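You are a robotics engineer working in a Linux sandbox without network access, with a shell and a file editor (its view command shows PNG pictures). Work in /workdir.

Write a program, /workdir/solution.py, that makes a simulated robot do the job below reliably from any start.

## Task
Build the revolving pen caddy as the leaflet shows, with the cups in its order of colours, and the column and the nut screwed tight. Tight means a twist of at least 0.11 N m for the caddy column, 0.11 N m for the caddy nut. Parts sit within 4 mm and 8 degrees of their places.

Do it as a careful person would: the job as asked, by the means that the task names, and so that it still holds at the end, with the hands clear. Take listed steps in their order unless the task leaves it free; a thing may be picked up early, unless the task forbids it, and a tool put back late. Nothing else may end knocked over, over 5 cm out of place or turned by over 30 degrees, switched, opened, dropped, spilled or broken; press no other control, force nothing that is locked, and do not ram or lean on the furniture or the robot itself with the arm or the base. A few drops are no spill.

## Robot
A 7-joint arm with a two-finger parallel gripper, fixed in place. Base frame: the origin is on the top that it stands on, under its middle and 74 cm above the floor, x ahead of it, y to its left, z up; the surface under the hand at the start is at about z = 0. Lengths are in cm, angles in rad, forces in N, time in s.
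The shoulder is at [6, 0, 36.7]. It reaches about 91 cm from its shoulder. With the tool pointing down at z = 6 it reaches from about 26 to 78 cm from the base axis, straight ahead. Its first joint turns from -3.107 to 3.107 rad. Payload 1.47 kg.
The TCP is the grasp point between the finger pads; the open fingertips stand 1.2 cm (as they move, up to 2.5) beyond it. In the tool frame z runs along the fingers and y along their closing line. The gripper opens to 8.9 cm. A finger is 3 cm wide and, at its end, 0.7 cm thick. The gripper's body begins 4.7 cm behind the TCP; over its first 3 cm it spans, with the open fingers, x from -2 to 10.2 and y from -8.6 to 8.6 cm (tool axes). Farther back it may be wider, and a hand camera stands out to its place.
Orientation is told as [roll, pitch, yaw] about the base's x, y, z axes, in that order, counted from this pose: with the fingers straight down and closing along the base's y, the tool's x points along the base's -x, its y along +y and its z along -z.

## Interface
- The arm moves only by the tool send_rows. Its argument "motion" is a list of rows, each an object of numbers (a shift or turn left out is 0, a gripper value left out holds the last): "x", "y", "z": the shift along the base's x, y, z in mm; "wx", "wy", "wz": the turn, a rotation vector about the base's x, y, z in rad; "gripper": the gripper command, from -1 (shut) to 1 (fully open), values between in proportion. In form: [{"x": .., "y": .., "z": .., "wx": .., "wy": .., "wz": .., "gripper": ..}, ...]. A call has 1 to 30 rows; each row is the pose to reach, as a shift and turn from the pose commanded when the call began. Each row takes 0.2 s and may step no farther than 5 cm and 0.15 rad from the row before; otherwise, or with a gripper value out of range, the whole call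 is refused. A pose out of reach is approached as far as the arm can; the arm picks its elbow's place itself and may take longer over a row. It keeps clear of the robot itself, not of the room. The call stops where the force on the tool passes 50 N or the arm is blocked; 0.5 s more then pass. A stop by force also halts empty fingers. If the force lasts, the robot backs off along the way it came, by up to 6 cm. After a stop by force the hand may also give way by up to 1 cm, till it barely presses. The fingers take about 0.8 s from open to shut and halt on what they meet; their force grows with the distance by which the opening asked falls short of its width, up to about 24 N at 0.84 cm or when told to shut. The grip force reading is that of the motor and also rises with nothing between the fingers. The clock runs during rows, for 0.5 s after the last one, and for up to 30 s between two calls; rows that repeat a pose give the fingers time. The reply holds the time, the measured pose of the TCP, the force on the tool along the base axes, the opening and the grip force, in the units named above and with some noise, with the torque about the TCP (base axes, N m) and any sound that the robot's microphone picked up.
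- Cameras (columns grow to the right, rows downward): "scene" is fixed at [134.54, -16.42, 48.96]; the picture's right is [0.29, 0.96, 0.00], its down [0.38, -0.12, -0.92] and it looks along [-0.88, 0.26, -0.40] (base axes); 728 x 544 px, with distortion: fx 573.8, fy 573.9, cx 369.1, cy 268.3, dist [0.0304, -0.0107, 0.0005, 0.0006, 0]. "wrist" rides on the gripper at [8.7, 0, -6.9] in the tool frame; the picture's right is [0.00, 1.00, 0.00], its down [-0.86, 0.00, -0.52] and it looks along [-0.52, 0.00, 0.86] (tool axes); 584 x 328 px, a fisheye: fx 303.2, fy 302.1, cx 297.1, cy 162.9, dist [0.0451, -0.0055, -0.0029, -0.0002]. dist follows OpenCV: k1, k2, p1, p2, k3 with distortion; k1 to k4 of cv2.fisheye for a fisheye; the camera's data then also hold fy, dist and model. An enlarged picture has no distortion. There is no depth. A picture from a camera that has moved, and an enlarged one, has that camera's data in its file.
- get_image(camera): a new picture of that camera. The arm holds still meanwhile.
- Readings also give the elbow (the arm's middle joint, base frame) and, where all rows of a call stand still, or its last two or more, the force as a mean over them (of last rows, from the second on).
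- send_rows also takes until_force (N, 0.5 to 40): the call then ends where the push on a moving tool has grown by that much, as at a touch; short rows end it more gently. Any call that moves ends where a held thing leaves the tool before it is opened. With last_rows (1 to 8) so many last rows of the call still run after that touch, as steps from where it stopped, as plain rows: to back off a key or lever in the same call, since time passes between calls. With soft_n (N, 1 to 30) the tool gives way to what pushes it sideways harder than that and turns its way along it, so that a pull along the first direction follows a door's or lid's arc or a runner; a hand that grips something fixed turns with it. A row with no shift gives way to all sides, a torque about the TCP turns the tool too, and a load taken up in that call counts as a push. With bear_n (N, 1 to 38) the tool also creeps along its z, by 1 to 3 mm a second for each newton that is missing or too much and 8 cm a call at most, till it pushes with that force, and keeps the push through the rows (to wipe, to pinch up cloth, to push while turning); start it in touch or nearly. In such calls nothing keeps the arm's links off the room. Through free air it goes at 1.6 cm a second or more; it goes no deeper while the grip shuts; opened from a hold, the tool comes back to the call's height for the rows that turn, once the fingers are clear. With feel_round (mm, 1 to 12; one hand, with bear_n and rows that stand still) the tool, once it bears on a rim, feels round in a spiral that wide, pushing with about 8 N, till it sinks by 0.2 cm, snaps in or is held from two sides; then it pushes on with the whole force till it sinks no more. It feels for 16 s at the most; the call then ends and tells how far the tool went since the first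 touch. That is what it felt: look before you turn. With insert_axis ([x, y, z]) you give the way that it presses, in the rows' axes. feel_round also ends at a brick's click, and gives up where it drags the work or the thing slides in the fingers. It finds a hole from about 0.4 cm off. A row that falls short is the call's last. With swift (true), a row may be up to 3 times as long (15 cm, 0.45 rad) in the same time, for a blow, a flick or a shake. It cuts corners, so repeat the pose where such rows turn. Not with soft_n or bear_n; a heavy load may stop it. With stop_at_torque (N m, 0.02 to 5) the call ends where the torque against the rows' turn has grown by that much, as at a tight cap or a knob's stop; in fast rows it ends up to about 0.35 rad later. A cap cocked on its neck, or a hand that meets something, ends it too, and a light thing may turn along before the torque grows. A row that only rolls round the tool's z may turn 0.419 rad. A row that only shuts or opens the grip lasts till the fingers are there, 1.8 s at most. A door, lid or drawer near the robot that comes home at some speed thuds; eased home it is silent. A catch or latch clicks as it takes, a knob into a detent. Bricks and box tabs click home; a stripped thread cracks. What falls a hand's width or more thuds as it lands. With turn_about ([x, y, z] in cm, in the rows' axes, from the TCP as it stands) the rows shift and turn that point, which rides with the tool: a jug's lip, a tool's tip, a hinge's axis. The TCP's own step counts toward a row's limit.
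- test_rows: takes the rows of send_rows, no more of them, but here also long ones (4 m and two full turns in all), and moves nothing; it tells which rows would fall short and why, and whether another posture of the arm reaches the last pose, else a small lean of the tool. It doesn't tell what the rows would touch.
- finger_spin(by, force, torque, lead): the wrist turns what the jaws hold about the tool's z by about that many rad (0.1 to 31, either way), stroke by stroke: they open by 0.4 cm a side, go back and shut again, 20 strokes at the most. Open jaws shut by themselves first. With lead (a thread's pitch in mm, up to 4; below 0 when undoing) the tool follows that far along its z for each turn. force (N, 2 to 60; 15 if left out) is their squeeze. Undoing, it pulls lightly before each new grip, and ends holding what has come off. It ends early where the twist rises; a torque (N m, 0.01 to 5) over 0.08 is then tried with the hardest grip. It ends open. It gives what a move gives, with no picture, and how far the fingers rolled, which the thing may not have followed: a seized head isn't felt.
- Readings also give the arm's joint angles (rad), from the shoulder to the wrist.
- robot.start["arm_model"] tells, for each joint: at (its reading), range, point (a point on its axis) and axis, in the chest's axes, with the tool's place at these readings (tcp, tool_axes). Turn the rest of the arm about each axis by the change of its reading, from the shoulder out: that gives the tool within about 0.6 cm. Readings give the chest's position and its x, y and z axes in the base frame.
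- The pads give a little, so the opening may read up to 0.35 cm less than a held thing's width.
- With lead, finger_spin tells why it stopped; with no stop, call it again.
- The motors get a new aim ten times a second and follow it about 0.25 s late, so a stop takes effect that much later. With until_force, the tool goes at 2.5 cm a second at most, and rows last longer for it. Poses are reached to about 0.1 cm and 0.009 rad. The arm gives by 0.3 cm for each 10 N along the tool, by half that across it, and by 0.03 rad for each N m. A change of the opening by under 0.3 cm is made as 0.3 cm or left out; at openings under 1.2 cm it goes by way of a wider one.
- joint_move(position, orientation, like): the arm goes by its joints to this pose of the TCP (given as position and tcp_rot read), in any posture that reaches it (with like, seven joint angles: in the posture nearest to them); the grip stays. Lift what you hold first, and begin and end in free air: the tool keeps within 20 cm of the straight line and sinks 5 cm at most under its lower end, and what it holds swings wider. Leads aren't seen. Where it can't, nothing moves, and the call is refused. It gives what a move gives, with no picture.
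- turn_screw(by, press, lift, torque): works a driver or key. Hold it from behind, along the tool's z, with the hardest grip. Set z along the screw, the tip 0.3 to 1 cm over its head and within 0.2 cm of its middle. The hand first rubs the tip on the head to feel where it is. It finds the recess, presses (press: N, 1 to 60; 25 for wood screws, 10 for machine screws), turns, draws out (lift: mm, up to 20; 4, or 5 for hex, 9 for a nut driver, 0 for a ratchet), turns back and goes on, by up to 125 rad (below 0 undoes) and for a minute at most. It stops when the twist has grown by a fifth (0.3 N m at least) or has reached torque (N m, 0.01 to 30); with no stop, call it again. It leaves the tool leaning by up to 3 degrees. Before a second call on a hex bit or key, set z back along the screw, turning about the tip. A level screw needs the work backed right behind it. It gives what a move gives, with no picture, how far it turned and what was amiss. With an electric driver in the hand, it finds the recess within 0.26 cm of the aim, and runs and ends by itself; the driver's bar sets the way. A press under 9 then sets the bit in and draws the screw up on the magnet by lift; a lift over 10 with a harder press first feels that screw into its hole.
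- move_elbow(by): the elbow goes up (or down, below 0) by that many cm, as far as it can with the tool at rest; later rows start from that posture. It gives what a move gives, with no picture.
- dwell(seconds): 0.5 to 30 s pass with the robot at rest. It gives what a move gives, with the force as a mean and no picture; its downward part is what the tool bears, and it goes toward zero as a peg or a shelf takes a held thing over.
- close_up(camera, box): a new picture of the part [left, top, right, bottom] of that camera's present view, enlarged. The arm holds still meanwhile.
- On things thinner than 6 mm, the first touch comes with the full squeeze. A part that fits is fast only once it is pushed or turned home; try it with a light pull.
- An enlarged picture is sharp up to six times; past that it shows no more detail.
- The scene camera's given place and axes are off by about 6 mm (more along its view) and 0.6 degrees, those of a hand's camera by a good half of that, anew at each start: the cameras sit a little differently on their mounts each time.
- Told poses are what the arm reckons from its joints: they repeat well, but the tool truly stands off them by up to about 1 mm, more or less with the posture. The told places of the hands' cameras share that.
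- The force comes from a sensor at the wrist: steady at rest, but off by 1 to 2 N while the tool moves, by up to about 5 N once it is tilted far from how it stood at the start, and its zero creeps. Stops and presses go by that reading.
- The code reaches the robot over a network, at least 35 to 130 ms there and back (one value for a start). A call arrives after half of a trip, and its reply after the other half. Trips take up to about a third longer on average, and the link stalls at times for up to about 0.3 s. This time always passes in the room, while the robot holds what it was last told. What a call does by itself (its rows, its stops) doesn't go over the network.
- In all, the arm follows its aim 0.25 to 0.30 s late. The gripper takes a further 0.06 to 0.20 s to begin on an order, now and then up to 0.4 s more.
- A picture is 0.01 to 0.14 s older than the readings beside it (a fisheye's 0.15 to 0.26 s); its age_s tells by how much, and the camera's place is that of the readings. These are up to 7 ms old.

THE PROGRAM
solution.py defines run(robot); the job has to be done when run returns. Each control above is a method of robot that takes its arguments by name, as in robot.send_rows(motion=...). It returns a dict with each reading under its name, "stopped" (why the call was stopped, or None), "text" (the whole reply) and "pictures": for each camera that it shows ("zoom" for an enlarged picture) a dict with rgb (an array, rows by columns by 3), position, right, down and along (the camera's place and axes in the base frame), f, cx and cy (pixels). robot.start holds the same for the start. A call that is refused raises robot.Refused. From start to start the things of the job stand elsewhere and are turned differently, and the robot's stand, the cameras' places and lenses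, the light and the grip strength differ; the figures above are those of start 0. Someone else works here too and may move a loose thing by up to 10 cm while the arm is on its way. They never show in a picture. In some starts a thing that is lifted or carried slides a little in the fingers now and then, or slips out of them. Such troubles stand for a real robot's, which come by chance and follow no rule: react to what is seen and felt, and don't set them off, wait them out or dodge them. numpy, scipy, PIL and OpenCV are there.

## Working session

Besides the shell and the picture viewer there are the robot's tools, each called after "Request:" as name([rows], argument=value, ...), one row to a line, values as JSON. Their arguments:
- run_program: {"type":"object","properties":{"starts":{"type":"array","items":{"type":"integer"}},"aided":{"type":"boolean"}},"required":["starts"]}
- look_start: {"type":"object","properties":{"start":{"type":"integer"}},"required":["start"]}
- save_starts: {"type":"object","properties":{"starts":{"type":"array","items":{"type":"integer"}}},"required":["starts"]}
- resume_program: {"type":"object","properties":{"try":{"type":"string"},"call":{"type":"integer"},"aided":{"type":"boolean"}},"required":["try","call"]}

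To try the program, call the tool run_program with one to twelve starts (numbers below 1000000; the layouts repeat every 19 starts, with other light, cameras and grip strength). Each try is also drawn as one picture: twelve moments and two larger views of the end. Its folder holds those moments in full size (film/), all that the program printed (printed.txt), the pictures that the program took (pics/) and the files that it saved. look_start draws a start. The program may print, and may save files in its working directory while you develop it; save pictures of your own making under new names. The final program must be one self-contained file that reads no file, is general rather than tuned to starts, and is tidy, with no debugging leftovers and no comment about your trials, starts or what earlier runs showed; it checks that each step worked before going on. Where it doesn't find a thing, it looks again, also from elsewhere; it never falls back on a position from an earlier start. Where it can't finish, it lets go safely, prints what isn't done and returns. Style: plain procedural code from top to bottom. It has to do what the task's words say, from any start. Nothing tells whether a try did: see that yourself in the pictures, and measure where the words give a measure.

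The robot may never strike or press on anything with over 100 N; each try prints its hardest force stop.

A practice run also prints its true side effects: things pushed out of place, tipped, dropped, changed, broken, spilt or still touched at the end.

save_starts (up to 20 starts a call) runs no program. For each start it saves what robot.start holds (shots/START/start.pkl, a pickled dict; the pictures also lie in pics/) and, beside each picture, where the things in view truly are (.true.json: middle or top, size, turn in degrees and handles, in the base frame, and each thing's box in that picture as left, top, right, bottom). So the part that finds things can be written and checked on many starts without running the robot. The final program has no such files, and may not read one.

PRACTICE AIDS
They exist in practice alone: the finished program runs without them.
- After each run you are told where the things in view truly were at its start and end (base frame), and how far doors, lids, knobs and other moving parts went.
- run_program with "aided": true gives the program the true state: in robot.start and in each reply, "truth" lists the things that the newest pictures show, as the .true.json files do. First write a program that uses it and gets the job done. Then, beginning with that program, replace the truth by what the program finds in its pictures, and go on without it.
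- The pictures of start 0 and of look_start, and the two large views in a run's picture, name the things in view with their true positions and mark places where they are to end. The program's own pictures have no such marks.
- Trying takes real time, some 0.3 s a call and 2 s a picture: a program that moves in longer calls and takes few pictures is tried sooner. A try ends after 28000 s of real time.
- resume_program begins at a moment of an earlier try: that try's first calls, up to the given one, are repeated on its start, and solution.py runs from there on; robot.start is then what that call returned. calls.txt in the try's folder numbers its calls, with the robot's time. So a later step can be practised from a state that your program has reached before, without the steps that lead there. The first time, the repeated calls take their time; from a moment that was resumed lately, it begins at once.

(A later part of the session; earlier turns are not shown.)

```bash
cd /workdir && sed -n 1000,1450p solution.py
```

```text
        if go_to_best(target + farther * distance * sights - R @ CAMERA_AT, R, cost):
            return True
    return False


def board_views(spread=(-28, -9, 9, 28), aside=0.0):
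    """Pictures from high over the board, from its nearer end to the other."""
    middle, axes, _ = S["boxes"]["board"]
    targets = [middle + axes @ [along, aside, 0] for along in spread]
    if np.linalg.norm(targets[0] - S["p"]) > np.linalg.norm(targets[-1] - S["p"]):
        targets.reverse()
    return [look() for target in targets if aim_camera(target, 46, 0, across=axes[:, 1])]


def fit_board(views, mount):
    board, = fit([find_board(views)], views, (2.0, 1.5, 1.0, 0.7, 0.5), slack=STANDING, mount=mount)
    S["boxes"]["board"] = board["p"] * [1, 1, 0], axes_of(board), np.r_[BOARD_HALF + 0.2, BOARD_TOP]
    for view in views:
        board_colour(view)
    return support(board, views, loose=0.3)[0]


def first_look():
    """Finds the board, keeping high over the table; returns the pictures."""
    set_opening(0.0)
    slide(np.r_[S["p"][:2], max(S["p"][2], 40.0)])
    views, side = [], np.sign(S["p"][1]) or 1.0
    for bearings in ((45, 0, -45), (-72, 72)):
        for bearing in side * np.radians(bearings):
            R = turn(UP, bearing) @ turn(np.array([1.0, 0.0, 0.0]), -0.45) @ turn(UP, np.pi / 2) @ TOOL_DOWN
            p = S["pivots"][0] * [1, 1, 0] + turn(UP, bearing) @ [44, 0, 56] - R @ CAMERA_AT
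            if go_to_best(p[None], R[None], np.zeros(1)):
                views.append(look())
        if views and fit_board(views, False) > 0.3:
            views += board_views()
            if fit_board(views, True) > 0.3:
                return views
        S["boxes"].pop("board", None)
    raise Trouble("the kit's board is not to be seen")


def close_views(part, others, views=()):
    """The earlier views and, if the camera can get there, an enlarged one of this part from a new side."""
    middle, size = middle_of(part), np.hypot(radius_of(part), height_of(part) / 2)
    along = part["a"] * (part["shape"] in DECK_OF and abs(part["a"][2]) < 0.5)
    if aim_camera(middle, 17 + size, 32, views, along=along, others=others):
        return [*views, look(middle, size + 2.5)]
    return list(views)


def find_foot(views):
    """Finds the foot, and from close pictures of it how the camera sits on the hand; tells whether it did."""
    for foot, _ in find("foot", "dark", views, []):
        close = []
        for _ in range(4):
            close = close_views(foot, [], close)
        foot, = fit([foot], close, (0.8, 0.6, 0.4, 0.3, 0.2, 0.12, 0.1), slack=STANDING, mount=True)
        if len(close) > 1 and support(foot, close)[0] > 0.4:
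            S["base"], S["done"] = np.r_[foot["p"][:2], BOARD_TOP], {0}
            rebuild()
            above = postures(S["base"] + 32 * UP, TOOL_DOWN)[0][0]
            S["lean back"] = min(S["lean back"], above[1] - 0.1)
            return True
    return False


def find_block(views):
    """Maps the wooden block and the column, if the column stands in it."""
    known = S["parts"] + S["built"]
    places = [S["boxes"]["block"][0]] if "block" in S["boxes"] else spots("block", "wood", views, known, [2.5])
    starts = [dict(shape="column", colour="steel", p=np.r_[(place + shift)[:2], BLOCK_FLOOR], a=UP)
              for place in [place for place in places if off_board(place) < -2][:3] for shift in 0.7 * circle(5)]
    columns = [fit([start], views, (1.0, 0.7, 0.5, 0.3, 0.2), slack=STANDING, others=known)[0] for start in starts]
    column = max(columns, key=lambda c: support(c, views, others=known)[0], default=None)
    if column and support(column, views, others=known)[0] > (0.42 if "block" in S["boxes"] else 0.33):
        S["boxes"]["block"] = column["p"] * [1, 1, 0], S["boxes"]["board"][1], BLOCK_HALF
        S["parts"].append(column)
        return True
    return False


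# ---------------------------------------------------------------- the caddy and the loose parts

def place_of(step):
    """The part of a step as it is to sit in the caddy."""
    shape, colour, level, _, seat = STEPS[step]
    p = S["base"] + level * UP
    if seat is not None:
        count, spread = SEATS[DECK_OF[shape]][:2]
        p = p + turn(UP, S["spins"].get(DECK_OF[shape], 0.0) - seat * 2 * np.pi / count) @ [spread, 0, 0]
    return dict(shape=shape, colour=colour, p=p, a=UP, spin=S["spins"].get(shape, 0.0))


def rebuild():
    S["built"] = [place_of(step) for step in sorted(S["done"])]


def without(part, parts):
    return [other for other in parts if other is not part]


def refit_caddy(views, level, others=(), reach=0.3):
    """Corrects the caddy's place and its decks' turn by the parts near a level; False if they aren't there."""
    core = [part for part in S["built"] if part["shape"] not in DECK_OF and part["p"][2] + height_of(part) > level - 6]
    others = [*others, *S["parts"], *(part for part in S["built"] if all(part is not c for c in core))]
    best, fitted = (0.0, None), core
    for wide in (reach, 1.0, 1.5):
        if best[0] < 0.5:
            start = [best_spin(part, views, others + without(part, fitted)) if part["shape"] in SEATS else part
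                     for part in fitted]
            fitted = fit(start, views, np.geomspace(wide, 0.1, 4 + int(3 * wide)), slack=TURNING, others=others)
            borne, count = np.array([support(part, views, others=others + without(part, fitted)) for part in fitted]).T
            if count.sum() < 40:
                return True
            best = max(best, (borne @ count / count.sum(), fitted), key=lambda b: b[0])
    if best[0] < 0.33:
        return False
    S["base"] = S["base"] + (best[1][0]["p"] - core[0]["p"]) * [1, 1, 0]
    S["spins"].update({part["shape"]: part["spin"] for part in best[1] if part["shape"] in SEATS})
    rebuild()
    return True


def find_caddy(views):
    """Finds the caddy where it stood, or else where its widest part shows in these pictures."""
    widest = max(S["built"], key=radius_of)
    places = [S["base"]] + spots(widest["shape"], widest["colour"], views, [])[:3]
    for place in places + [place + shift for shift in 1.5 * circle(4) for place in places]:
        S["base"] = np.r_[place[:2], BOARD_TOP]
        rebuild()
        if refit_caddy(views, 0.0, reach=0.6):
            return
    S["base"] = places[0]
    rebuild()


def rested(part, views, others, within=0.3):
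    """A part that stands about upright on the board, on the table or in the block, put exactly so."""
    floor = BOARD_TOP * (off_board(part["p"]) < 0)
    if part["shape"] == "column" and "block" in S["boxes"] and box_distance(part["p"], S["boxes"]["block"]) < 0:
        floor, within = BLOCK_FLOOR, 0.8
    if angle_between(part["a"], UP) < 6 and abs(part["p"][2] - floor) < within:
        level = posed(part, np.r_[middle_of(part)[:2], floor], swing(part["a"], UP) @ axes_of(part))
        part, = fit([level], views, np.geomspace(within, 0.1, 4), slack=STANDING, others=others)
        if floor == BLOCK_FLOOR:
            S["boxes"]["block"] = part["p"] * [1, 1, 0], *S["boxes"]["block"][1:]
    return part


def inspect(part, others):
    """A part as close pictures from two or three sides show it, or None if it isn't there."""
    views = close_views(part, others)
    for last in (False, True):
        views = close_views(part, others, views)
        found, score = best_fit(part["shape"], part["colour"], middle_of(part), views, others, [part])
        if score > 0.5 and (last or part["shape"] not in DECK_OF or open_end(found, views) > 0.05):
            return dict(rested(found, views, others), views=views)
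        part = found if score > 0.3 else part
    return None


def steps_left():
    return sorted(set(range(len(STEPS))) - S["done"])


def missing_parts():
    wanted = [STEPS[step][:2] for step in steps_left()]
    for part in S["parts"]:
        wanted.remove((part["shape"], part["colour"]))
    return sorted(wanted, key=lambda kind: list(SPOT_SIZES).index(kind[0]))


def add_parts(views):
    """Puts the missing parts on the map, as far as these pictures show them; doubtful ones get a close look."""
    doubtful = []
    for shape, colour in missing_parts():
        if shape == "column" and find_block(views):
            continue
        found = find(shape, colour, views, S["parts"] + S["built"])
        if found:
            part = rested(found[0][0], views, S["parts"] + S["built"], 1.4)
            S["parts"].append(part)
            if found[0][1] < 0.5 or off_board(middle_of(part)) > 0:
                doubtful.append([part] + [other for other, _ in found[1:3]])
    for candidates in doubtful:
        rest = without(candidates[0], S["parts"])
        part = next(filter(None, (inspect(candidate, rest + S["built"]) for candidate in candidates)), None)
        S["parts"] = rest + [part] * bool(part)


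def survey(views):
    """Maps the loose parts anew, looking farther round the board while some are missing."""
    known = S["parts"] + S["built"]
    S["parts"] = [part for part in S["parts"] if score_of(part, views, without(part, known)) > 0.38]
    S["unmapped"] = 11.0
    due = place_of(steps_left()[0])
    if known[1:] and (due["shape"], due["colour"]) in missing_parts() and support(due, views, True, known)[0] > 0.25:
        S["parts"] += filter(None, [inspect(due, S["parts"] + S["built"])])
    add_parts(views)
    for spread, aside in (((-40, -14, 14, 40), -16), ((-40, -14, 14, 40), 16)):
        if missing_parts():
            views = views + board_views(spread, aside)
            add_parts(views)
    S["unmapped"], S["tried"] = -10.0, []


# ---------------------------------------------------------------- choosing a grip

def width_of(part):
    return 2 * GRIP_ZONES[part["shape"]][0]


def grips_of(part, lean):
    """Poses in the tool frame in which the pads hold a part at this lean, with their costs, the cheapest first."""
    _, low, high = GRIP_ZONES[part["shape"]]
    tip, axis = fingertip(width_of(part)), np.array([np.sin(np.radians(lean)), 0, -np.cos(np.radians(lean))])
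    span = 1.5 + (high - low) / 2
    x, depth = np.meshgrid(0.3 * np.arange(-int(span / 0.3), span / 0.3) * (lean != 0), np.arange(-span, 3, 0.1))
    places = np.unique(np.c_[x.ravel(), 0 * x.ravel(), tip - depth.ravel()], axis=0) - axis * (low + high) / 2
    line = places[:, None] + np.arange(low + 0.025, high, 0.05)[:, None] * axis
    inside = np.minimum(1.5 - np.abs(line[..., 0]), 1.75 - np.abs(line[..., 2] - tip + 1.75))
    hold = np.minimum(0.1 * np.clip(inside, 0, 0.5).sum(1), 2.0)
    cost = 1.5 / np.maximum(hold, 0.01) + 0.1 * np.linalg.norm(places + high * axis - tip * UP, axis=1)
    return [(cost[k], dict(part, p=places[k], a=axis)) for k in np.argsort(cost) if hold[k] > 0.17]


def way_out(R):
    """The steepest direction in which open fingers slide off a part."""
    return unit(UP - R[..., 1] * R[..., 2:, 1])


def pull_of(part):
    """The shortest level shift that takes a part out from under the robot's stand."""
    shifts = np.vstack([0 * UP] + [far * circle(12) for far in (2, 4, 6, 9)])
    points = part_balls(part)[:, :3] * [1, 1, 0] + 8 * UP
    return shifts[np.argmax(box_distance(points + shifts[:, None], S["boxes"]["stand"]).min(1) > 0)]


def gripping_balls(part, margin=0.4):
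    """The hand, open by this margin to either side of a part and reaching as far as when it is shut."""
    opening = width_of(part) + 2 * margin
    return hand_balls(opening) + [0, 0, fingertip(width_of(part)) - fingertip(opening), 0, 0]


def tool_poses(held, targets, cylinders):
    """The tool's poses that bring a held part to these targets, and each one's target.

    The fingertips have room there, both open and shut."""
    R = np.vstack([axes_of(t) @ turn(UP, np.arange(36) * np.pi / 18) @ axes_of(held).T for t in targets])
    index = np.repeat(np.arange(len(targets)), 36)
    p = np.array([t["p"] for t in targets])[index] - R @ held["p"]
    keep = R[:, 2, 2] < -0.4
    if keep.any():
        balls = np.vstack([gripping_balls(held), gripping_balls(held, 0.0)])
        keep[keep] = hand_room(p[keep], R[keep], balls[balls[:, 2] > balls[:, 2].max() - 0.1], cylinders).min(1) > 0
    return p[keep], R[keep], index[keep]


def rate(held, p, R, cylinders, loose, pull=0.0):
    """The cost of each pose for taking or leaving a part, with the way out of it, and the posture at that way's end."""
    balls, out = gripping_balls(held), way_out(R)
    room = hand_room(p, R, balls, cylinders)
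    cost = 0.08 * np.exp(-np.maximum(room, 0) / 0.6).sum(1) + (angle_between(R[:, :, 2], -UP) / 35) ** 2
    cost += np.mean(np.maximum(-funnel_room(p, R, balls[balls[:, 3] > 0.9]), 0), 1) + 2 * (1 - out[:, 2])
    fine, above = room.min(1) > 0, np.zeros((len(p), 7))
    for rise in (2.0, 5.0, RISE):
        if fine.any():
            at, axes = (p + rise * out)[fine], R[fine]
            fine[fine] = ((hand_room(at, axes, balls, cylinders).min(1) > 0)
                          & (hand_room(at + pull, axes, part_balls(held), loose).min(1) > -0.3))
    for rise in (0.0, RISE / 2, RISE):
        if fine.any():
            q, usable = postures((p + rise * out)[fine], R[fine], above[fine] if rise else None)
            above[fine] = q
            cost[fine] += 0.3 * np.maximum(np.abs(q[:, 4]) - 0.6, 0)
            cost[fine] += 4 * np.maximum(q[:, 3] - S["range"][3, 1] + 0.2, 0)
            fine[fine] = usable & (arm_room(q, cylinders) > 0)
    return np.where(fine, cost + posture_cost(above) + np.maximum(np.abs(above[:, 6]) - 2.5, 0), np.inf), above


def plan(part, goals, leans):
    """The best way to take a part so that it can be left at one of the goals: its cost, pose and posture, or None."""
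    loose = cylinders_of(without(part, S["parts"]))
    around = np.vstack([loose, cylinders_of(S["built"])])
    at_pick = np.vstack([around, cylinders_of([part])])
    best = None
    for lean in leans:
        tried = []
        for cost, held in grips_of(part, lean):
            cost += (1 + abs(lean) / 15) * (lean != 0) * (part["a"][2] > 0.6)
            if len(tried) >= 10 or (best and cost + best[4] * 0.6 > best[0]):
                break
            if any(np.linalg.norm(held["p"] - other) < 0.22 * 1.3 ** len(tried) for other in tried):
                continue
            p, R, _ = tool_poses(held, [part], around)
            there = tool_poses(held, goals, around) if len(p) else (p,)
            if len(there[0]):
                tried.append(held["p"])
                taking, q = rate(held, p, R, at_pick, loose, pull_of(part))
                k = np.argmin(taking + 0.4 * joint_travel(q))
                if taking[k] < np.inf:
                    both = taking[k] + 0.4 * joint_travel(q[k]) + rate(held, *there[:2], around, loose)[0].min()
                    if cost + both < (best[0] if best else np.inf):
                        best = cost + both, p[k], R[k], q[k], both
    return best and best[:4]


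def building_site():
    """Where the foot stands, or else the nearest place on the board where the large deck clears the robot's stand."""
    places = S["base"] + plan_grid((9, 9), 0.25, 0).reshape(-1, 3)
    apart, gap = np.linalg.norm(places - S["base"], axis=1), box_distance(places + 7 * UP, S["boxes"]["stand"])
    if gap[np.argmin(apart)] > 10.2 or len(S["done"]) > 1:
        return S["base"]
    return places[np.argmin(apart + 50 * (gap < 10.8) + 20 * (off_board(places) > -6.5))]


def floor_room(places, part):
    """How far places on the board are from the other parts, the block, the stand and where the caddy grows."""
    room = np.linalg.norm(places - building_site(), axis=1) - (10.5 if part["shape"] == "large deck" else 12.0)
    for cylinder in cylinders_of(without(part, S["parts"])):
        room = np.minimum(room, cylinder_distance(places + 0.3 * UP, cylinder))
    for name, (middle, axes, half) in S["boxes"].items():
        if name != "board":
            room = np.minimum(room, box_distance(places, (middle, axes, half + 30 * UP)))
    return room


def free_spots(part, size):
    """A few places on the board with so much room round them and more."""
    middle, axes, _ = S["boxes"]["board"]
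    places = middle + plan_grid(BOARD_HALF - size - 1.5, 1.5, BOARD_TOP).reshape(-1, 3) @ axes.T
    room = floor_room(places, part)
    for place in S["tried"]:
        room = np.minimum(room, np.linalg.norm((places - place)[:, :2], axis=1) - 7)
    reach = np.linalg.norm((places - S["pivots"][0])[:, :2], axis=1)
    cost = (0.5 * np.maximum(6 + size - room, 0) + 0.15 * np.maximum(np.abs(reach - 46) - 9, 0)
            + 0.03 * np.linalg.norm(places - part["p"], axis=1) + 0.2 * np.maximum(off_board(places) + 7, 0))
    chosen = []
    for k in np.argsort(cost):
        if len(chosen) < 4 and room[k] > size + 0.7 and all(np.linalg.norm(places[k] - c) > 6 for c in chosen):
            chosen.append(places[k])
    return chosen


def standing_goals(part):
    return [dict(part, p=spot, a=UP) for spot in free_spots(part, radius_of(part))]


def tilted_goals(part, tilt):
    """The ways in which a part may touch down on the free spots with its axis at this tilt."""
    size, goals = max(radius_of(part), height_of(part) / 2), []
    for spot, side in itertools.product(free_spots(part, size), circle(4) @ S["boxes"]["board"][1].T):
        a = np.cos(np.radians(tilt)) * UP + np.sin(np.radians(tilt)) * side
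        goal = dict(part, p=spot - a * height_of(part) / 2, a=a)
        goals.append(dict(goal, p=goal["p"] + (BOARD_TOP - lowest(goal)) * UP))
    return goals


def lying_goals(part):
    """A few ways in which a part may lie on a free spot so that it can be stood up from there."""
    parts, goals = S["parts"], []
    for goal in tilted_goals(part, 90):
        S["parts"] = without(part, parts) + [goal]
        if len(goals) < 3 and plan(goal, standing_goals(goal), (45, -45)):
            goals.append(goal)
    S["parts"] = parts
    return goals


def choose(part, step):
    """The plan for a part's next move, its goals and its step: to its place if possible, else to a free spot.

    There it is stood up, or left so little tilted that it comes to stand, or laid down for a better grip."""
    tilt = angle_between(part["a"], UP)
    direct = (0,) if part["shape"] in SCREWED else (0, 8, 14, 21)
    options = [(lambda: [place_of(step)], direct)] * (step is not None)
    options += [(lambda: standing_goals(part), (0, 15, 25, 45, 35, 55))]
    if tilt < 45 and height_of(part) < 2.5 * radius_of(part):
        options += [(lambda: tilted_goals(part, 25), (25, 35, 45, 55, 65, 75))]
    else:
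        options += [(lambda: lying_goals(part), (90, 70, 45, 135, 120))]
    for rank, (goals_of, leans) in enumerate(options):
        goals = goals_of()
        best = goals and plan(part, goals, dict.fromkeys(side * lean for lean in leans for side in (1, -1)))
        if best:
            return best[1:], goals, step if rank == 0 else None
    raise NoGrip("there is no way to grip the " + name_of(part))


# ---------------------------------------------------------------- taking a part

def replace(part, new):
    S["parts"] = without(part, S["parts"]) + [new] * bool(new)
    if not new:
        raise Trouble("the " + name_of(part) + " is not where it was")
    return new


def is_upright(part):
    return angle_between(part["a"], UP) < 7


def refit_neighbours(part, view):
    """Corrects the places of the parts that stand next to this one."""
    for other in without(part, S["parts"]):
        if is_upright(other) and np.linalg.norm(other["p"] - part["p"]) < 9:
            rest = without(other, S["parts"]) + S["built"]
            found, = fit([other], [view], (0.6, 0.4, 0.3, 0.2, 0.12), slack=STANDING, others=rest)
            borne, count = support(found, [view], others=rest)
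            if borne > 0.55 and count > 40:
                other["p"] = found["p"]


def measure(part):
    """Measures a loose part from where the hand is, and from the side as well if it isn't upright."""
    others = without(part, S["parts"]) + S["built"]
    view = look(middle_of(part), np.hypot(radius_of(part), height_of(part) / 2) + 2.5)
    refit_neighbours(part, view)
    found, score = best_fit(part["shape"], part["colour"], middle_of(part), [view], others, [part])
    if score < 0.42:
        return replace(part, inspect(part, others))
    same = np.linalg.norm(middle_of(found) - middle_of(part)) < 0.6 and abs(found["a"] @ part["a"]) > 0.97
    if same and part.get("views"):
        found, = fit([part], part["views"] + [view], (0.2, 0.12, 0.1), others=others)
        found, = fit([found], [view], (0.4, 0.3, 0.2, 0.1), slack=(0.1, 0.1, 0.02, 0.004, 0.004, 0.02), others=others)
    elif not is_upright(found):
        return replace(part, inspect(found, others))
    return replace(part, dict(rested(found, [view], others), views=part.get("views") if same else None, fresh=S["p"]))


def go_near(p, R, q):
    """Goes to a pose in free air; a small step is made directly."""
    if np.linalg.norm(p - S["p"]) < 2.5 and turn_between(S["R"], R) < 16:
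        slide(p, R)
    elif not travel(p, R, q):
        raise Trouble("there is no clear way there")


def opening_for(part, p, R):
    """The widest opening with which the fingers have room on their way down to a part."""
    way, cylinders = p + np.outer([0, 2, 5], way_out(R)), cylinders_of(S["parts"] + S["built"])
    for margin in (0.9, 0.75, 0.6, 0.4):
        if hand_room(way, np.tile(R, (3, 1, 1)), gripping_balls(part, margin), cylinders).min() > 0:
            break
    return width_of(part) + 2 * margin


def is_between_fingers(part):
    view = look(S["p"] + S["R"] @ [0, 0, 3], 8.0)
    others = without(part, S["parts"]) + S["built"]
    found, = fit([part], [view], (0.5, 0.3, 0.2, 0.12), slack=TURNING, others=others)
```

```bash
cd /workdir && sed -n 1450,1930p solution.py
```

```text
    found, = fit([part], [view], (0.5, 0.3, 0.2, 0.12), slack=TURNING, others=others)
    borne, count = support(found, [view], others=others, loose=0.08)
    miss = found["p"] - part["p"]
    aside = np.linalg.norm(np.cross(miss, unit(middle_of(part) - view["position"])))
    return count < 25 or (borne > 0.3 and aside < 0.55 and np.linalg.norm(miss) < 1.2)


def is_holding():
    return S["held"] is not None and abs(S["opening"] - width_of(S["held"])) < 0.5


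def check_hold():
    if not is_holding():
        raise Trouble("the " + name_of(S["held"]) + " is not in the fingers")


def grip(part, step):
    """Grips a part for its next move; returns that move's goals and its step, or None for a free spot."""
    part = replace(part, dict(part, fresh=None))
    if not is_upright(part) and not part.get("views"):
        part = replace(part, inspect(part, without(part, S["parts"]) + S["built"]))
    for _ in range(5):
        (p, R, q), goals, direct = choose(part, step)
        opening = opening_for(part, p, R)
        if abs(S["opening"] - opening) > 0.25:
            set_opening(opening)
        go_near(p + RISE * way_out(R), R, q)
        if part.get("fresh") is not None and np.linalg.norm(part["fresh"] - S["p"]) < 6:
            break
        part = measure(part)
    else:
        raise Trouble("the " + name_of(part) + " could not be measured")
    astray = slide(p, R, 0.5, until_force=5) or np.linalg.norm(S["p"] - p) > 0.5 or not is_between_fingers(part)
    if not astray:
        set_opening(0.0)
        note(S["robot"].dwell(seconds=0.5))
    if astray or abs(S["opening"] - width_of(part)) > 0.45:
        S["shunned"].append(q)
        set_opening(opening)
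        slide(p + RISE * way_out(R), R)
        raise Trouble("the fingers missed the " + name_of(part))
    held = in_tool(part)
    S["held"] = posed(held, held["p"] * [1, 0, 1], swing(held["a"], held["a"] * [1, 0, 1]) @ axes_of(held))
    S["parts"] = without(part, S["parts"])
    return goals, direct


def lift():
    pull = pull_of(in_room(S["held"]))
    if pull.any():
        slide(S["p"] + pull + 0.4 * UP, step=0.5, until_force=6)
    slide(S["p"] + RISE * way_out(S["R"]), step=1.5)
    check_hold()


def pushes_of(part):
    """The tool's poses behind a part, with the fingertips low, and the way in which each would push it."""
    leans = [np.eye(3)] + [turn(axis, angle) for angle in (0.3, 0.6, 0.9) for axis in circle(8)]
    points, floor = part_balls(part)[:, :3] - middle_of(part), BOARD_TOP * (off_board(middle_of(part)) < 2)
    poses = []
    for way, lean, roll in itertools.product(circle(24), leans, np.arange(4) * np.pi / 2):
        R = lean @ turn(UP, np.arctan2(way[1], way[0]) + roll) @ TOOL_DOWN
        tip = middle_of(part) + way * (np.min(points @ way) - 2.2)
        tip[2] = floor + 0.35 + np.abs(R[2]) @ [1.5, 0.7, 0]
        poses.append((tip - fingertip(0.0) * R[:, 2], R, way))
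    return map(np.array, zip(*poses))


def best_push(part):
    """The tool's pose and the way that push a part to where it has most room, or None."""
    p, R, ways = pushes_of(part)
    others, start = cylinders_of(without(part, S["parts"]) + S["built"]), middle_of(part) * [1, 1, 0] + BOARD_TOP * UP
    ends = start + PUSH * ways
    cost = angle_between(R[:, :, 2], -UP) / 20 - np.minimum(floor_room(ends, part), 6)
    cost -= 2 * np.abs(ways @ part["a"])
    fine = off_board(ends) < max(off_board(start), -4) + 0.3
    for share in (0.3, 0.6, 1.0):
        points = part_balls(part)[:, :3] + 0.3 * UP + share * PUSH * ways[:, None]
        fine &= room_distance(points, others, 9.0).min(1) > -0.05
    for ahead, rise in ((0, RISE), (0, 5), (0, 2), (0, 0), (PUSH / 2, 0), (PUSH + 1, 0), (PUSH, 4), (PUSH, RISE)):
        if fine.any():
            at, around = p + ahead * ways + rise * UP, others if ahead else np.vstack([others, cylinders_of([part])])
            q, usable = postures(at[fine], R[fine])
            cost[fine] += 0.1 * posture_cost(q) + 0.05 * joint_travel(q) + np.maximum(np.abs(q[:, 6]) - 2.5, 0)
            fine[fine] = (usable & (arm_room(q, others) > 0)
                          & (hand_room(at[fine], R[fine], hand_balls(0.0), around).min(1) > 0))
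    k = np.argmin(np.where(fine, cost, np.inf))
    return (p[k], R[k], ways[k]) if fine[k] else None


def push_clear(part):
    """Slides a part a little way with the shut fingers and measures it anew; tells whether there was a way to."""
    push = part.get("moves", 0) < 5 and best_push(part)
    if not push:
        return False
    p, R, way = push
    q = postures(p + RISE * UP, R)[0][0]
    set_opening(0.0)
    go_near(p + RISE * UP, R, q)
    if slide(p, R, 0.5, until_force=5) or slide(p + (PUSH + 1) * way, R, 0.25, until_force=6):
        S["shunned"].append(q)
    gone = max((S["p"] - p) @ way, 0)
    slide(S["p"] - min(gone, 1) * way)
    slide(S["p"] + RISE * UP, step=1.5)
    part = replace(part, dict(part, p=part["p"] + max(gone - 1, 0) * way, moves=part.get("moves", 0) + 1))
    replace(part, inspect(part, without(part, S["parts"]) + S["built"]))
    return True


# ---------------------------------------------------------------- leaving a part

def measure_held(view):
    """Finds how the part really sits in the fingers."""
    part, slack = in_room(S["held"]), (0.5, 0.03, 0.5, 0.003, 0.15, 0.05)
    starts = [part] + [moved(part, S["R"] @ shift, S["R"] @ [0, angle, 0]) for angle in (0, -0.25, 0.25)
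                       for shift in ([0, 0, 0], [0, 0, 0.5], [0, 0, -0.5], [0.6, 0, 0], [-0.6, 0, 0], [0, 0, 1.1])]
    best = None, 0.0
    for k, start in enumerate(starts):
        found, = fit([start], [view], (0.5, 0.4, 0.3, 0.2, 0.12, 0.08)[2 * (k == 0):], False, slack, S["R"], S["built"])
        best = max(best, (found, support(found, [view], False, S["built"], 0.03)[0]), key=lambda b: b[1])
        if best[1] > 0.55:
            break
    if best[1] < 0.3:
        raise Trouble("the " + name_of(part) + " is not to be made out in the fingers")
    S["held"] = in_tool(best[0])


def placing(goals):
    """The best pose for leaving the held part at one of the goals, the posture above it and that goal."""
    held, loose = S["held"], cylinders_of(S["parts"])
    around = np.vstack([loose, cylinders_of(S["built"])])
    p, R, index = tool_poses(dict(held, p=held["p"] - 0.1 * held["a"]), goals, around)
    if len(p):
        cost, q = rate(held, p, R, around, loose)
        cost += 0.4 * joint_travel(q) + 0.3 * index
        if held["shape"] in SEATS:
            x, y, _ = (R @ axes_of(held)[:, 0]).T
            toward = S["pivots"][0] - S["base"]
            cost += 1.5 * np.cos(SEATS[held["shape"]][0] * (np.arctan2(y, x) - np.arctan2(toward[1], toward[0])))
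        k = np.argmin(cost)
        if cost[k] < np.inf:
            return goals[index[k]]["p"] - R[k] @ held["p"], R[k], q[k], goals[index[k]]
    raise Trouble("there is no way to set the " + name_of(held) + " down")


def go_over(goals):
    """Carries the held part to above one of the goals; returns that goal."""
    p, R, q, goal = placing(goals)
    S["tried"].append(middle_of(goal))
    go_near(p + RISE * UP, R, q)
    check_hold()
    return goal


def aligned(goal):
    """The tool's pose that puts the held part at a goal with the least turn."""
    R = swing(S["R"] @ S["held"]["a"], goal["a"]) @ S["R"]
    return goal["p"] - R @ S["held"]["p"], R


def looking_height(goal, step):
    """The lowest height over its goal at which the caddy hides little of the held part from the camera."""
    p, R = aligned(goal)
    least, points = 1.3 + (0 if step is None else STEPS[step][3]), part_balls(goal)[:, :3]
    for height in np.arange(least, RISE, 1.0):
        hidden = thickness(cylinders_of(S["built"]), p + R @ CAMERA_AT + height * UP, points + height * UP) > 0
        if hidden.mean() < 0.1:
            return height
    return RISE


def hover(goal, goals, step):
    """Brings the held part exactly over its goal, or else another one, by a picture; returns the goal as seen there."""
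    for _ in range(4):
        (p, R), height = aligned(goal), looking_height(goal, step)
        if slide(p + height * UP, R, 0.5, until_force=5):
            raise Trouble("something is in the way of the " + name_of(goal))
        view = look(S["p"] + S["R"] @ [0, 0, 4], 9.0)
        check_hold()
        measure_held(view)
        if step is not None:
            if not refit_caddy([view], goal["p"][2], [in_room(S["held"])]):
                raise Trouble("the caddy is not where it was")
            goal = place_of(step)
        p, R = aligned(goal)
        room = hand_room(p[None], R[None], gripping_balls(goal), cylinders_of(S["parts"] + S["built"])).min()
        if room < -0.25 or turn_between(S["R"], R) > 12:
            slide(S["p"] + (RISE - height) * UP, step=1.5)
            goal = go_over(goals if step is None else [goal])
        elif np.linalg.norm((p - S["p"])[:2]) < 0.7 and p[2] + height - S["p"][2] < 0.9:
            slide(p + height * UP, R)
            return goal
    raise Trouble("the " + name_of(goal) + " won't come to rest in the fingers")


def height_over(goal):
    return in_room(S["held"])["p"][2] - goal["p"][2]


def lower(goal, allowed):
    """Lowers the held part till it bears, more firmly where a bevel has to guide it; tells whether it got home.

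    The last bit of the way is the slowest."""
    for force in (5, 8, 12):
        first = height_over(goal) - allowed - 0.2
        if first < 0.3 or not slide(S["p"] - first * UP, step=0.25, until_force=force):
            slide(S["p"] - (height_over(goal) + 0.4) * UP, step=0.1, until_force=force)
        check_hold()
        if height_over(goal) < allowed:
            return True
    return False


def screw_down(goal):
    """Turns the column or the nut till it is tight, and tells whether it got so and went all the way down."""
    level = S["p"][2] - height_over(goal)
    if angle_between(S["R"][:, 2], -UP) > 2.5 or np.linalg.norm((S["p"] - goal["p"])[:2]) > 0.2:
        set_opening(width_of(goal) + 1.4)
        slide(np.r_[goal["p"][:2], S["p"][2]], swing(S["R"][:, 2], -UP) @ S["R"], 0.3)
    for _ in range(5):
        reply = note(S["robot"].finger_spin(by=20, force=15, torque=TWIST, lead=1.0))
        if reply["stopped"]:
            return "torque" in reply["stopped"] and S["p"][2] < level + 0.5
    return False


def set_down(goals, step):
    """Carries the held part to one of the goals and lowers it home; returns that goal."""
    goal = go_over(goals)
    allowed = 0.28 if step is None or goal["shape"] in DECK_OF else THREAD if goal["shape"] in SCREWED else 0.6
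    for attempt in range(3):
        goal = hover(goal, goals, step)
        start = S["p"]
        if lower(goal, allowed):
            return goal
        if attempt and step is not None:
            note(S["robot"].send_rows(motion=[row([0, 0, 0])] * 3, bear_n=8, feel_round=3, insert_axis=[0, 0, -1]))
            if height_over(goal) < allowed:
                return goal
        slide(np.r_[S["p"][:2], start[2]], step=1.0)
    raise Trouble("the " + name_of(goal) + " won't go down")


def let_go(goal, screwed=False):
    """Leaves the held part at its goal, screwed tight if so told, and draws the hand back; returns the part."""
    part = dict(goal, spin=in_room(S["held"])["spin"], views=None, moves=goal.get("moves", 0) + 1)
    tight = screw_down(goal) if screwed else True
    set_opening(width_of(part) + 0.8)
    S["parts"].append(part)
    S["held"], S["tried"] = None, []
    slide(S["p"] + 3 * UP, step=0.75)
    slide(S["p"] + (RISE - 3) * UP)
    if not tight:
        raise Trouble("the " + name_of(part) + " did not get tight")
    return part


def is_seated(step, views):
    """Whether the pictures show a step's part in its place."""
    part, others = place_of(step), S["parts"] + [place_of(other) for other in S["done"] - {step}]
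    found, = fit([part], views, (0.3, 0.2, 0.12, 0.1), slack=(0.5, 0.5, 0.08, 0.03, 0.03, 0.1), others=others)
    near = np.linalg.norm(found["p"] - part["p"]) < 0.36 and angle_between(found["a"], UP) < 5
    return near and support(found, views, others=others)[0] > 0.33


def confirm(part, step, views):
    """Counts a part in if the pictures show it in its place."""
    loose, S["parts"] = S["parts"], without(part, S["parts"])
    if part["shape"] in SEATS:
        S["spins"][part["shape"]] = part["spin"]
    S["done"].add(step)
    rebuild()
    if not (refit_caddy(views, part["p"][2]) and is_seated(step, views)):
        S["parts"] = loose
        S["done"].remove(step)
        rebuild()
    return step in S["done"]


# ---------------------------------------------------------------- the job

def in_the_way():
    """The loose parts that the foot or the large deck would meet, cover or hem in."""
    site, near = building_site(), []
    for part in S["parts"]:
        gap = np.linalg.norm((part_balls(part)[:, :3] - site)[:, :2], axis=1).min()
        if gap < (7.0 if part["shape"] in ("ring", "large deck") else 10.7 if is_upright(part) else 12.7):
            near.append(part)
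    return near


def shift_foot(site):
    """Lifts the foot a little by its spindle and stands it on the site."""
    set_opening(3.5)
    R = turn(UP, np.arange(12) * np.pi / 6) @ TOOL_DOWN
    low = np.tile(S["base"] + 6.1 * UP, (len(R), 1))
    room = hand_room(low, R, hand_balls(3.5), cylinders_of(S["parts"])).min(1)
    if not go_to_best(low + RISE * UP, R, 20 * np.maximum(1 - room, 0)):
        raise Trouble("there is no clear way to the foot")
    if not refit_caddy([look(S["base"] + 3 * UP, 9.0)], 0.0):
        raise Trouble("the foot is not where it was")
    if not slide(S["base"] + 6.1 * UP, step=0.5, until_force=5):
        set_opening(0.0)
        note(S["robot"].dwell(seconds=0.5))
        if abs(S["opening"] - 1.4) < 0.4:
            start = S["p"]
            slide(start + 1.2 * UP, step=0.3)
            slide(start + 1.2 * UP + site - S["base"], step=0.4, until_force=15)
            slide(S["p"] - 1.8 * UP, step=0.2, until_force=10)
            S["base"] = S["base"] + (S["p"] - start) * [1, 1, 0]
            rebuild()
        set_opening(3.5)
    slide(S["p"] + RISE * UP)
    if not refit_caddy([look(S["base"] + 3 * UP, 9.0)], 0.0):
        raise Trouble("the foot is not where it was put")


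def move(part, step):
    """Takes a part to its place in the caddy or, without a step or if that can't be done at once, to a free spot."""
    if step is not None and part["shape"] not in SCREWED and np.linalg.norm(part["p"] - place_of(step)["p"]) < 1.0:
        others = without(part, S["parts"]) + S["built"]
        if confirm(part, step, close_views(part, others, close_views(part, others))):
            return
    goals, step = grip(part, step)
    screwed = step is not None and part["shape"] in SCREWED
    started = screwed and np.linalg.norm(in_room(S["held"])["p"] - goals[0]["p"]) < THREAD
    if not started:
        lift()
    part = let_go(goals[0] if started else set_down(goals, step), screwed)
    if step is not None and not confirm(part, step, [look(middle_of(part), radius_of(part) + 7)]):
        raise Trouble("the " + name_of(part) + " does not sit in its place")


def due_moves(step):
    """The moves that a step calls for, each a part and its step, or None for a free spot."""
    if STEPS[step][0] in ("ring", "large deck") and in_the_way():
        return [(part, None) for part in in_the_way()]
    due = [part for part in S["parts"] if (part["shape"], part["colour"]) == STEPS[step][:2]]
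    if not due:
        raise Trouble("the " + name_of(place_of(step)) + " is not to be found")
    return [(part, step) for part in sorted(due, key=lambda part: (part["p"][2] < 5, not is_upright(part)))]


def parts_near(place, distance, but):
    """The small loose parts near a place that were seldom shifted, the nearest first, but not those of some moves."""
    parts = [part for part in S["parts"] if part["shape"] not in (*SEATS, "column") and part.get("moves", 0) < 2
             and np.linalg.norm(part["p"] - place) < distance and all(part is not other for other, _ in but)]
    return sorted(parts, key=lambda part: np.linalg.norm(part["p"] - place))


def make_one(moves):
    """Makes the first of these moves for which there is a grip; tells whether there was one."""
    for part, step in moves:
        with contextlib.suppress(NoGrip):
            move(part, step)
            return True
    return False


def has_grip_alone(part):
    """Whether a part could be gripped if no other loose part were near."""
    parts, S["parts"] = S["parts"], [part]
    try:
        return bool(choose(part, None))
    except NoGrip:
        return False
    finally:
        S["parts"] = parts


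def advance(step):
    """Makes the next move towards a step.

    Parts lying near the caddy are stood up before its cups hem them in.  Where a part can't be
    gripped, its neighbours make room, or else it is pushed clear."""
    if building_site() is not S["base"] and not in_the_way():
        shift_foot(building_site())
        return
    moves = due_moves(step)
    near = parts_near(S["base"], 22, moves) if STEPS[step][0] == "cup" else []
    if make_one([(part, None) for part in near if not is_upright(part)] + moves):
        return
    moves = due_moves(step)
    stuck = moves[0][0]
    if not has_grip_alone(stuck) and push_clear(stuck):
        return
    if not make_one([(part, None) for part in parts_near(stuck["p"], 16, moves)]) and not push_clear(stuck):
        raise Trouble("the " + name_of(stuck) + " can be neither gripped nor pushed")


def check_caddy():
    """Looks at the caddy from all round and counts out any cup or pot that has left its seat."""
    views, middle = [], S["base"] + 10 * UP
    for _ in range(3):
        if aim_camera(middle, 30, 35, views):
            views.append(look(middle, 14.0))
    if views and refit_caddy(views, 0.0):
        for step, part in zip(sorted(S["done"]), S["built"]):
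            others = without(part, S["built"])
            if part["shape"] in DECK_OF and support(part, views, others=others)[1] > 40 and not is_seated(step, views):
                S["done"].remove(step)
        rebuild()


def put_down():
    """Gets rid of what the hand holds: on one of the free spots if it can, else straight below."""
    for _ in range(4):
        if is_holding():
            with contextlib.suppress(Trouble, S["robot"].Refused):
                lift()
                part = in_room(S["held"])
                let_go(set_down(standing_goals(part) + tilted_goals(part, 25) + tilted_goals(part, 90), None))
    if is_holding():
        while not slide(S["p"] - 10 * UP, step=0.4, until_force=4) and S["p"][2] > 1.5:
            pass
        set_opening(S["opening"] + 1.0)
        slide(S["p"] + RISE * UP)
    S["held"] = None


def look_again():
    """Maps the caddy and the loose parts afresh."""
    set_opening(0.0)
    views = board_views()
    if not views:
        raise Trouble("the camera can't get over the board")
    find_caddy(views)
    survey(views)
    top = max((part for part in S["built"] if part["shape"] not in DECK_OF), key=lambda part: part["p"][2])
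    if aim_camera(middle_of(top), 25, 25):
        refit_caddy([look(middle_of(top), 11.0)], top["p"][2])


def look_round():
    """Maps the board, the things beside it, the foot and the loose parts."""
    views = first_look()
    map_clutter(views)
    if not (find_foot(views) or find_foot(board_views((-20, 0, 20), 8)) or find_foot(board_views((-20, 0, 20), -8))):
        raise Trouble("the foot is not to be seen")
    survey(views)
    map_clutter(views)


def build():
    """Works through the leaflet's steps; after any trouble it empties the hand and looks again."""
    troubles, mapped = 0, False
    for _ in range(100):
        try:
            if not steps_left():
                check_caddy()
                if steps_left():
                    raise Trouble("a part has left its seat")
                return
            if mapped:
                advance(steps_left()[0])
            elif S["built"]:
                put_down()
                look_again()
            else:
                look_round()
            mapped = True
        except (Trouble, S["robot"].Refused) as trouble:
            troubles, mapped = troubles + 1, False
            if troubles > 12:
                raise Trouble(trouble) from trouble
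            print("Trying again:", trouble)
    raise Trouble("the work does not get on")


def run(robot):
    begin(robot)
    try:
        build()
        print("The caddy is built.")
    except Trouble as trouble:
        put_down()
        print("Gave up:", trouble)
        left = [name_of(dict(shape=STEPS[step][0], colour=STEPS[step][1])) for step in steps_left()]
        print("Not done:", ", ".join(left) or "the last look at the caddy")
```

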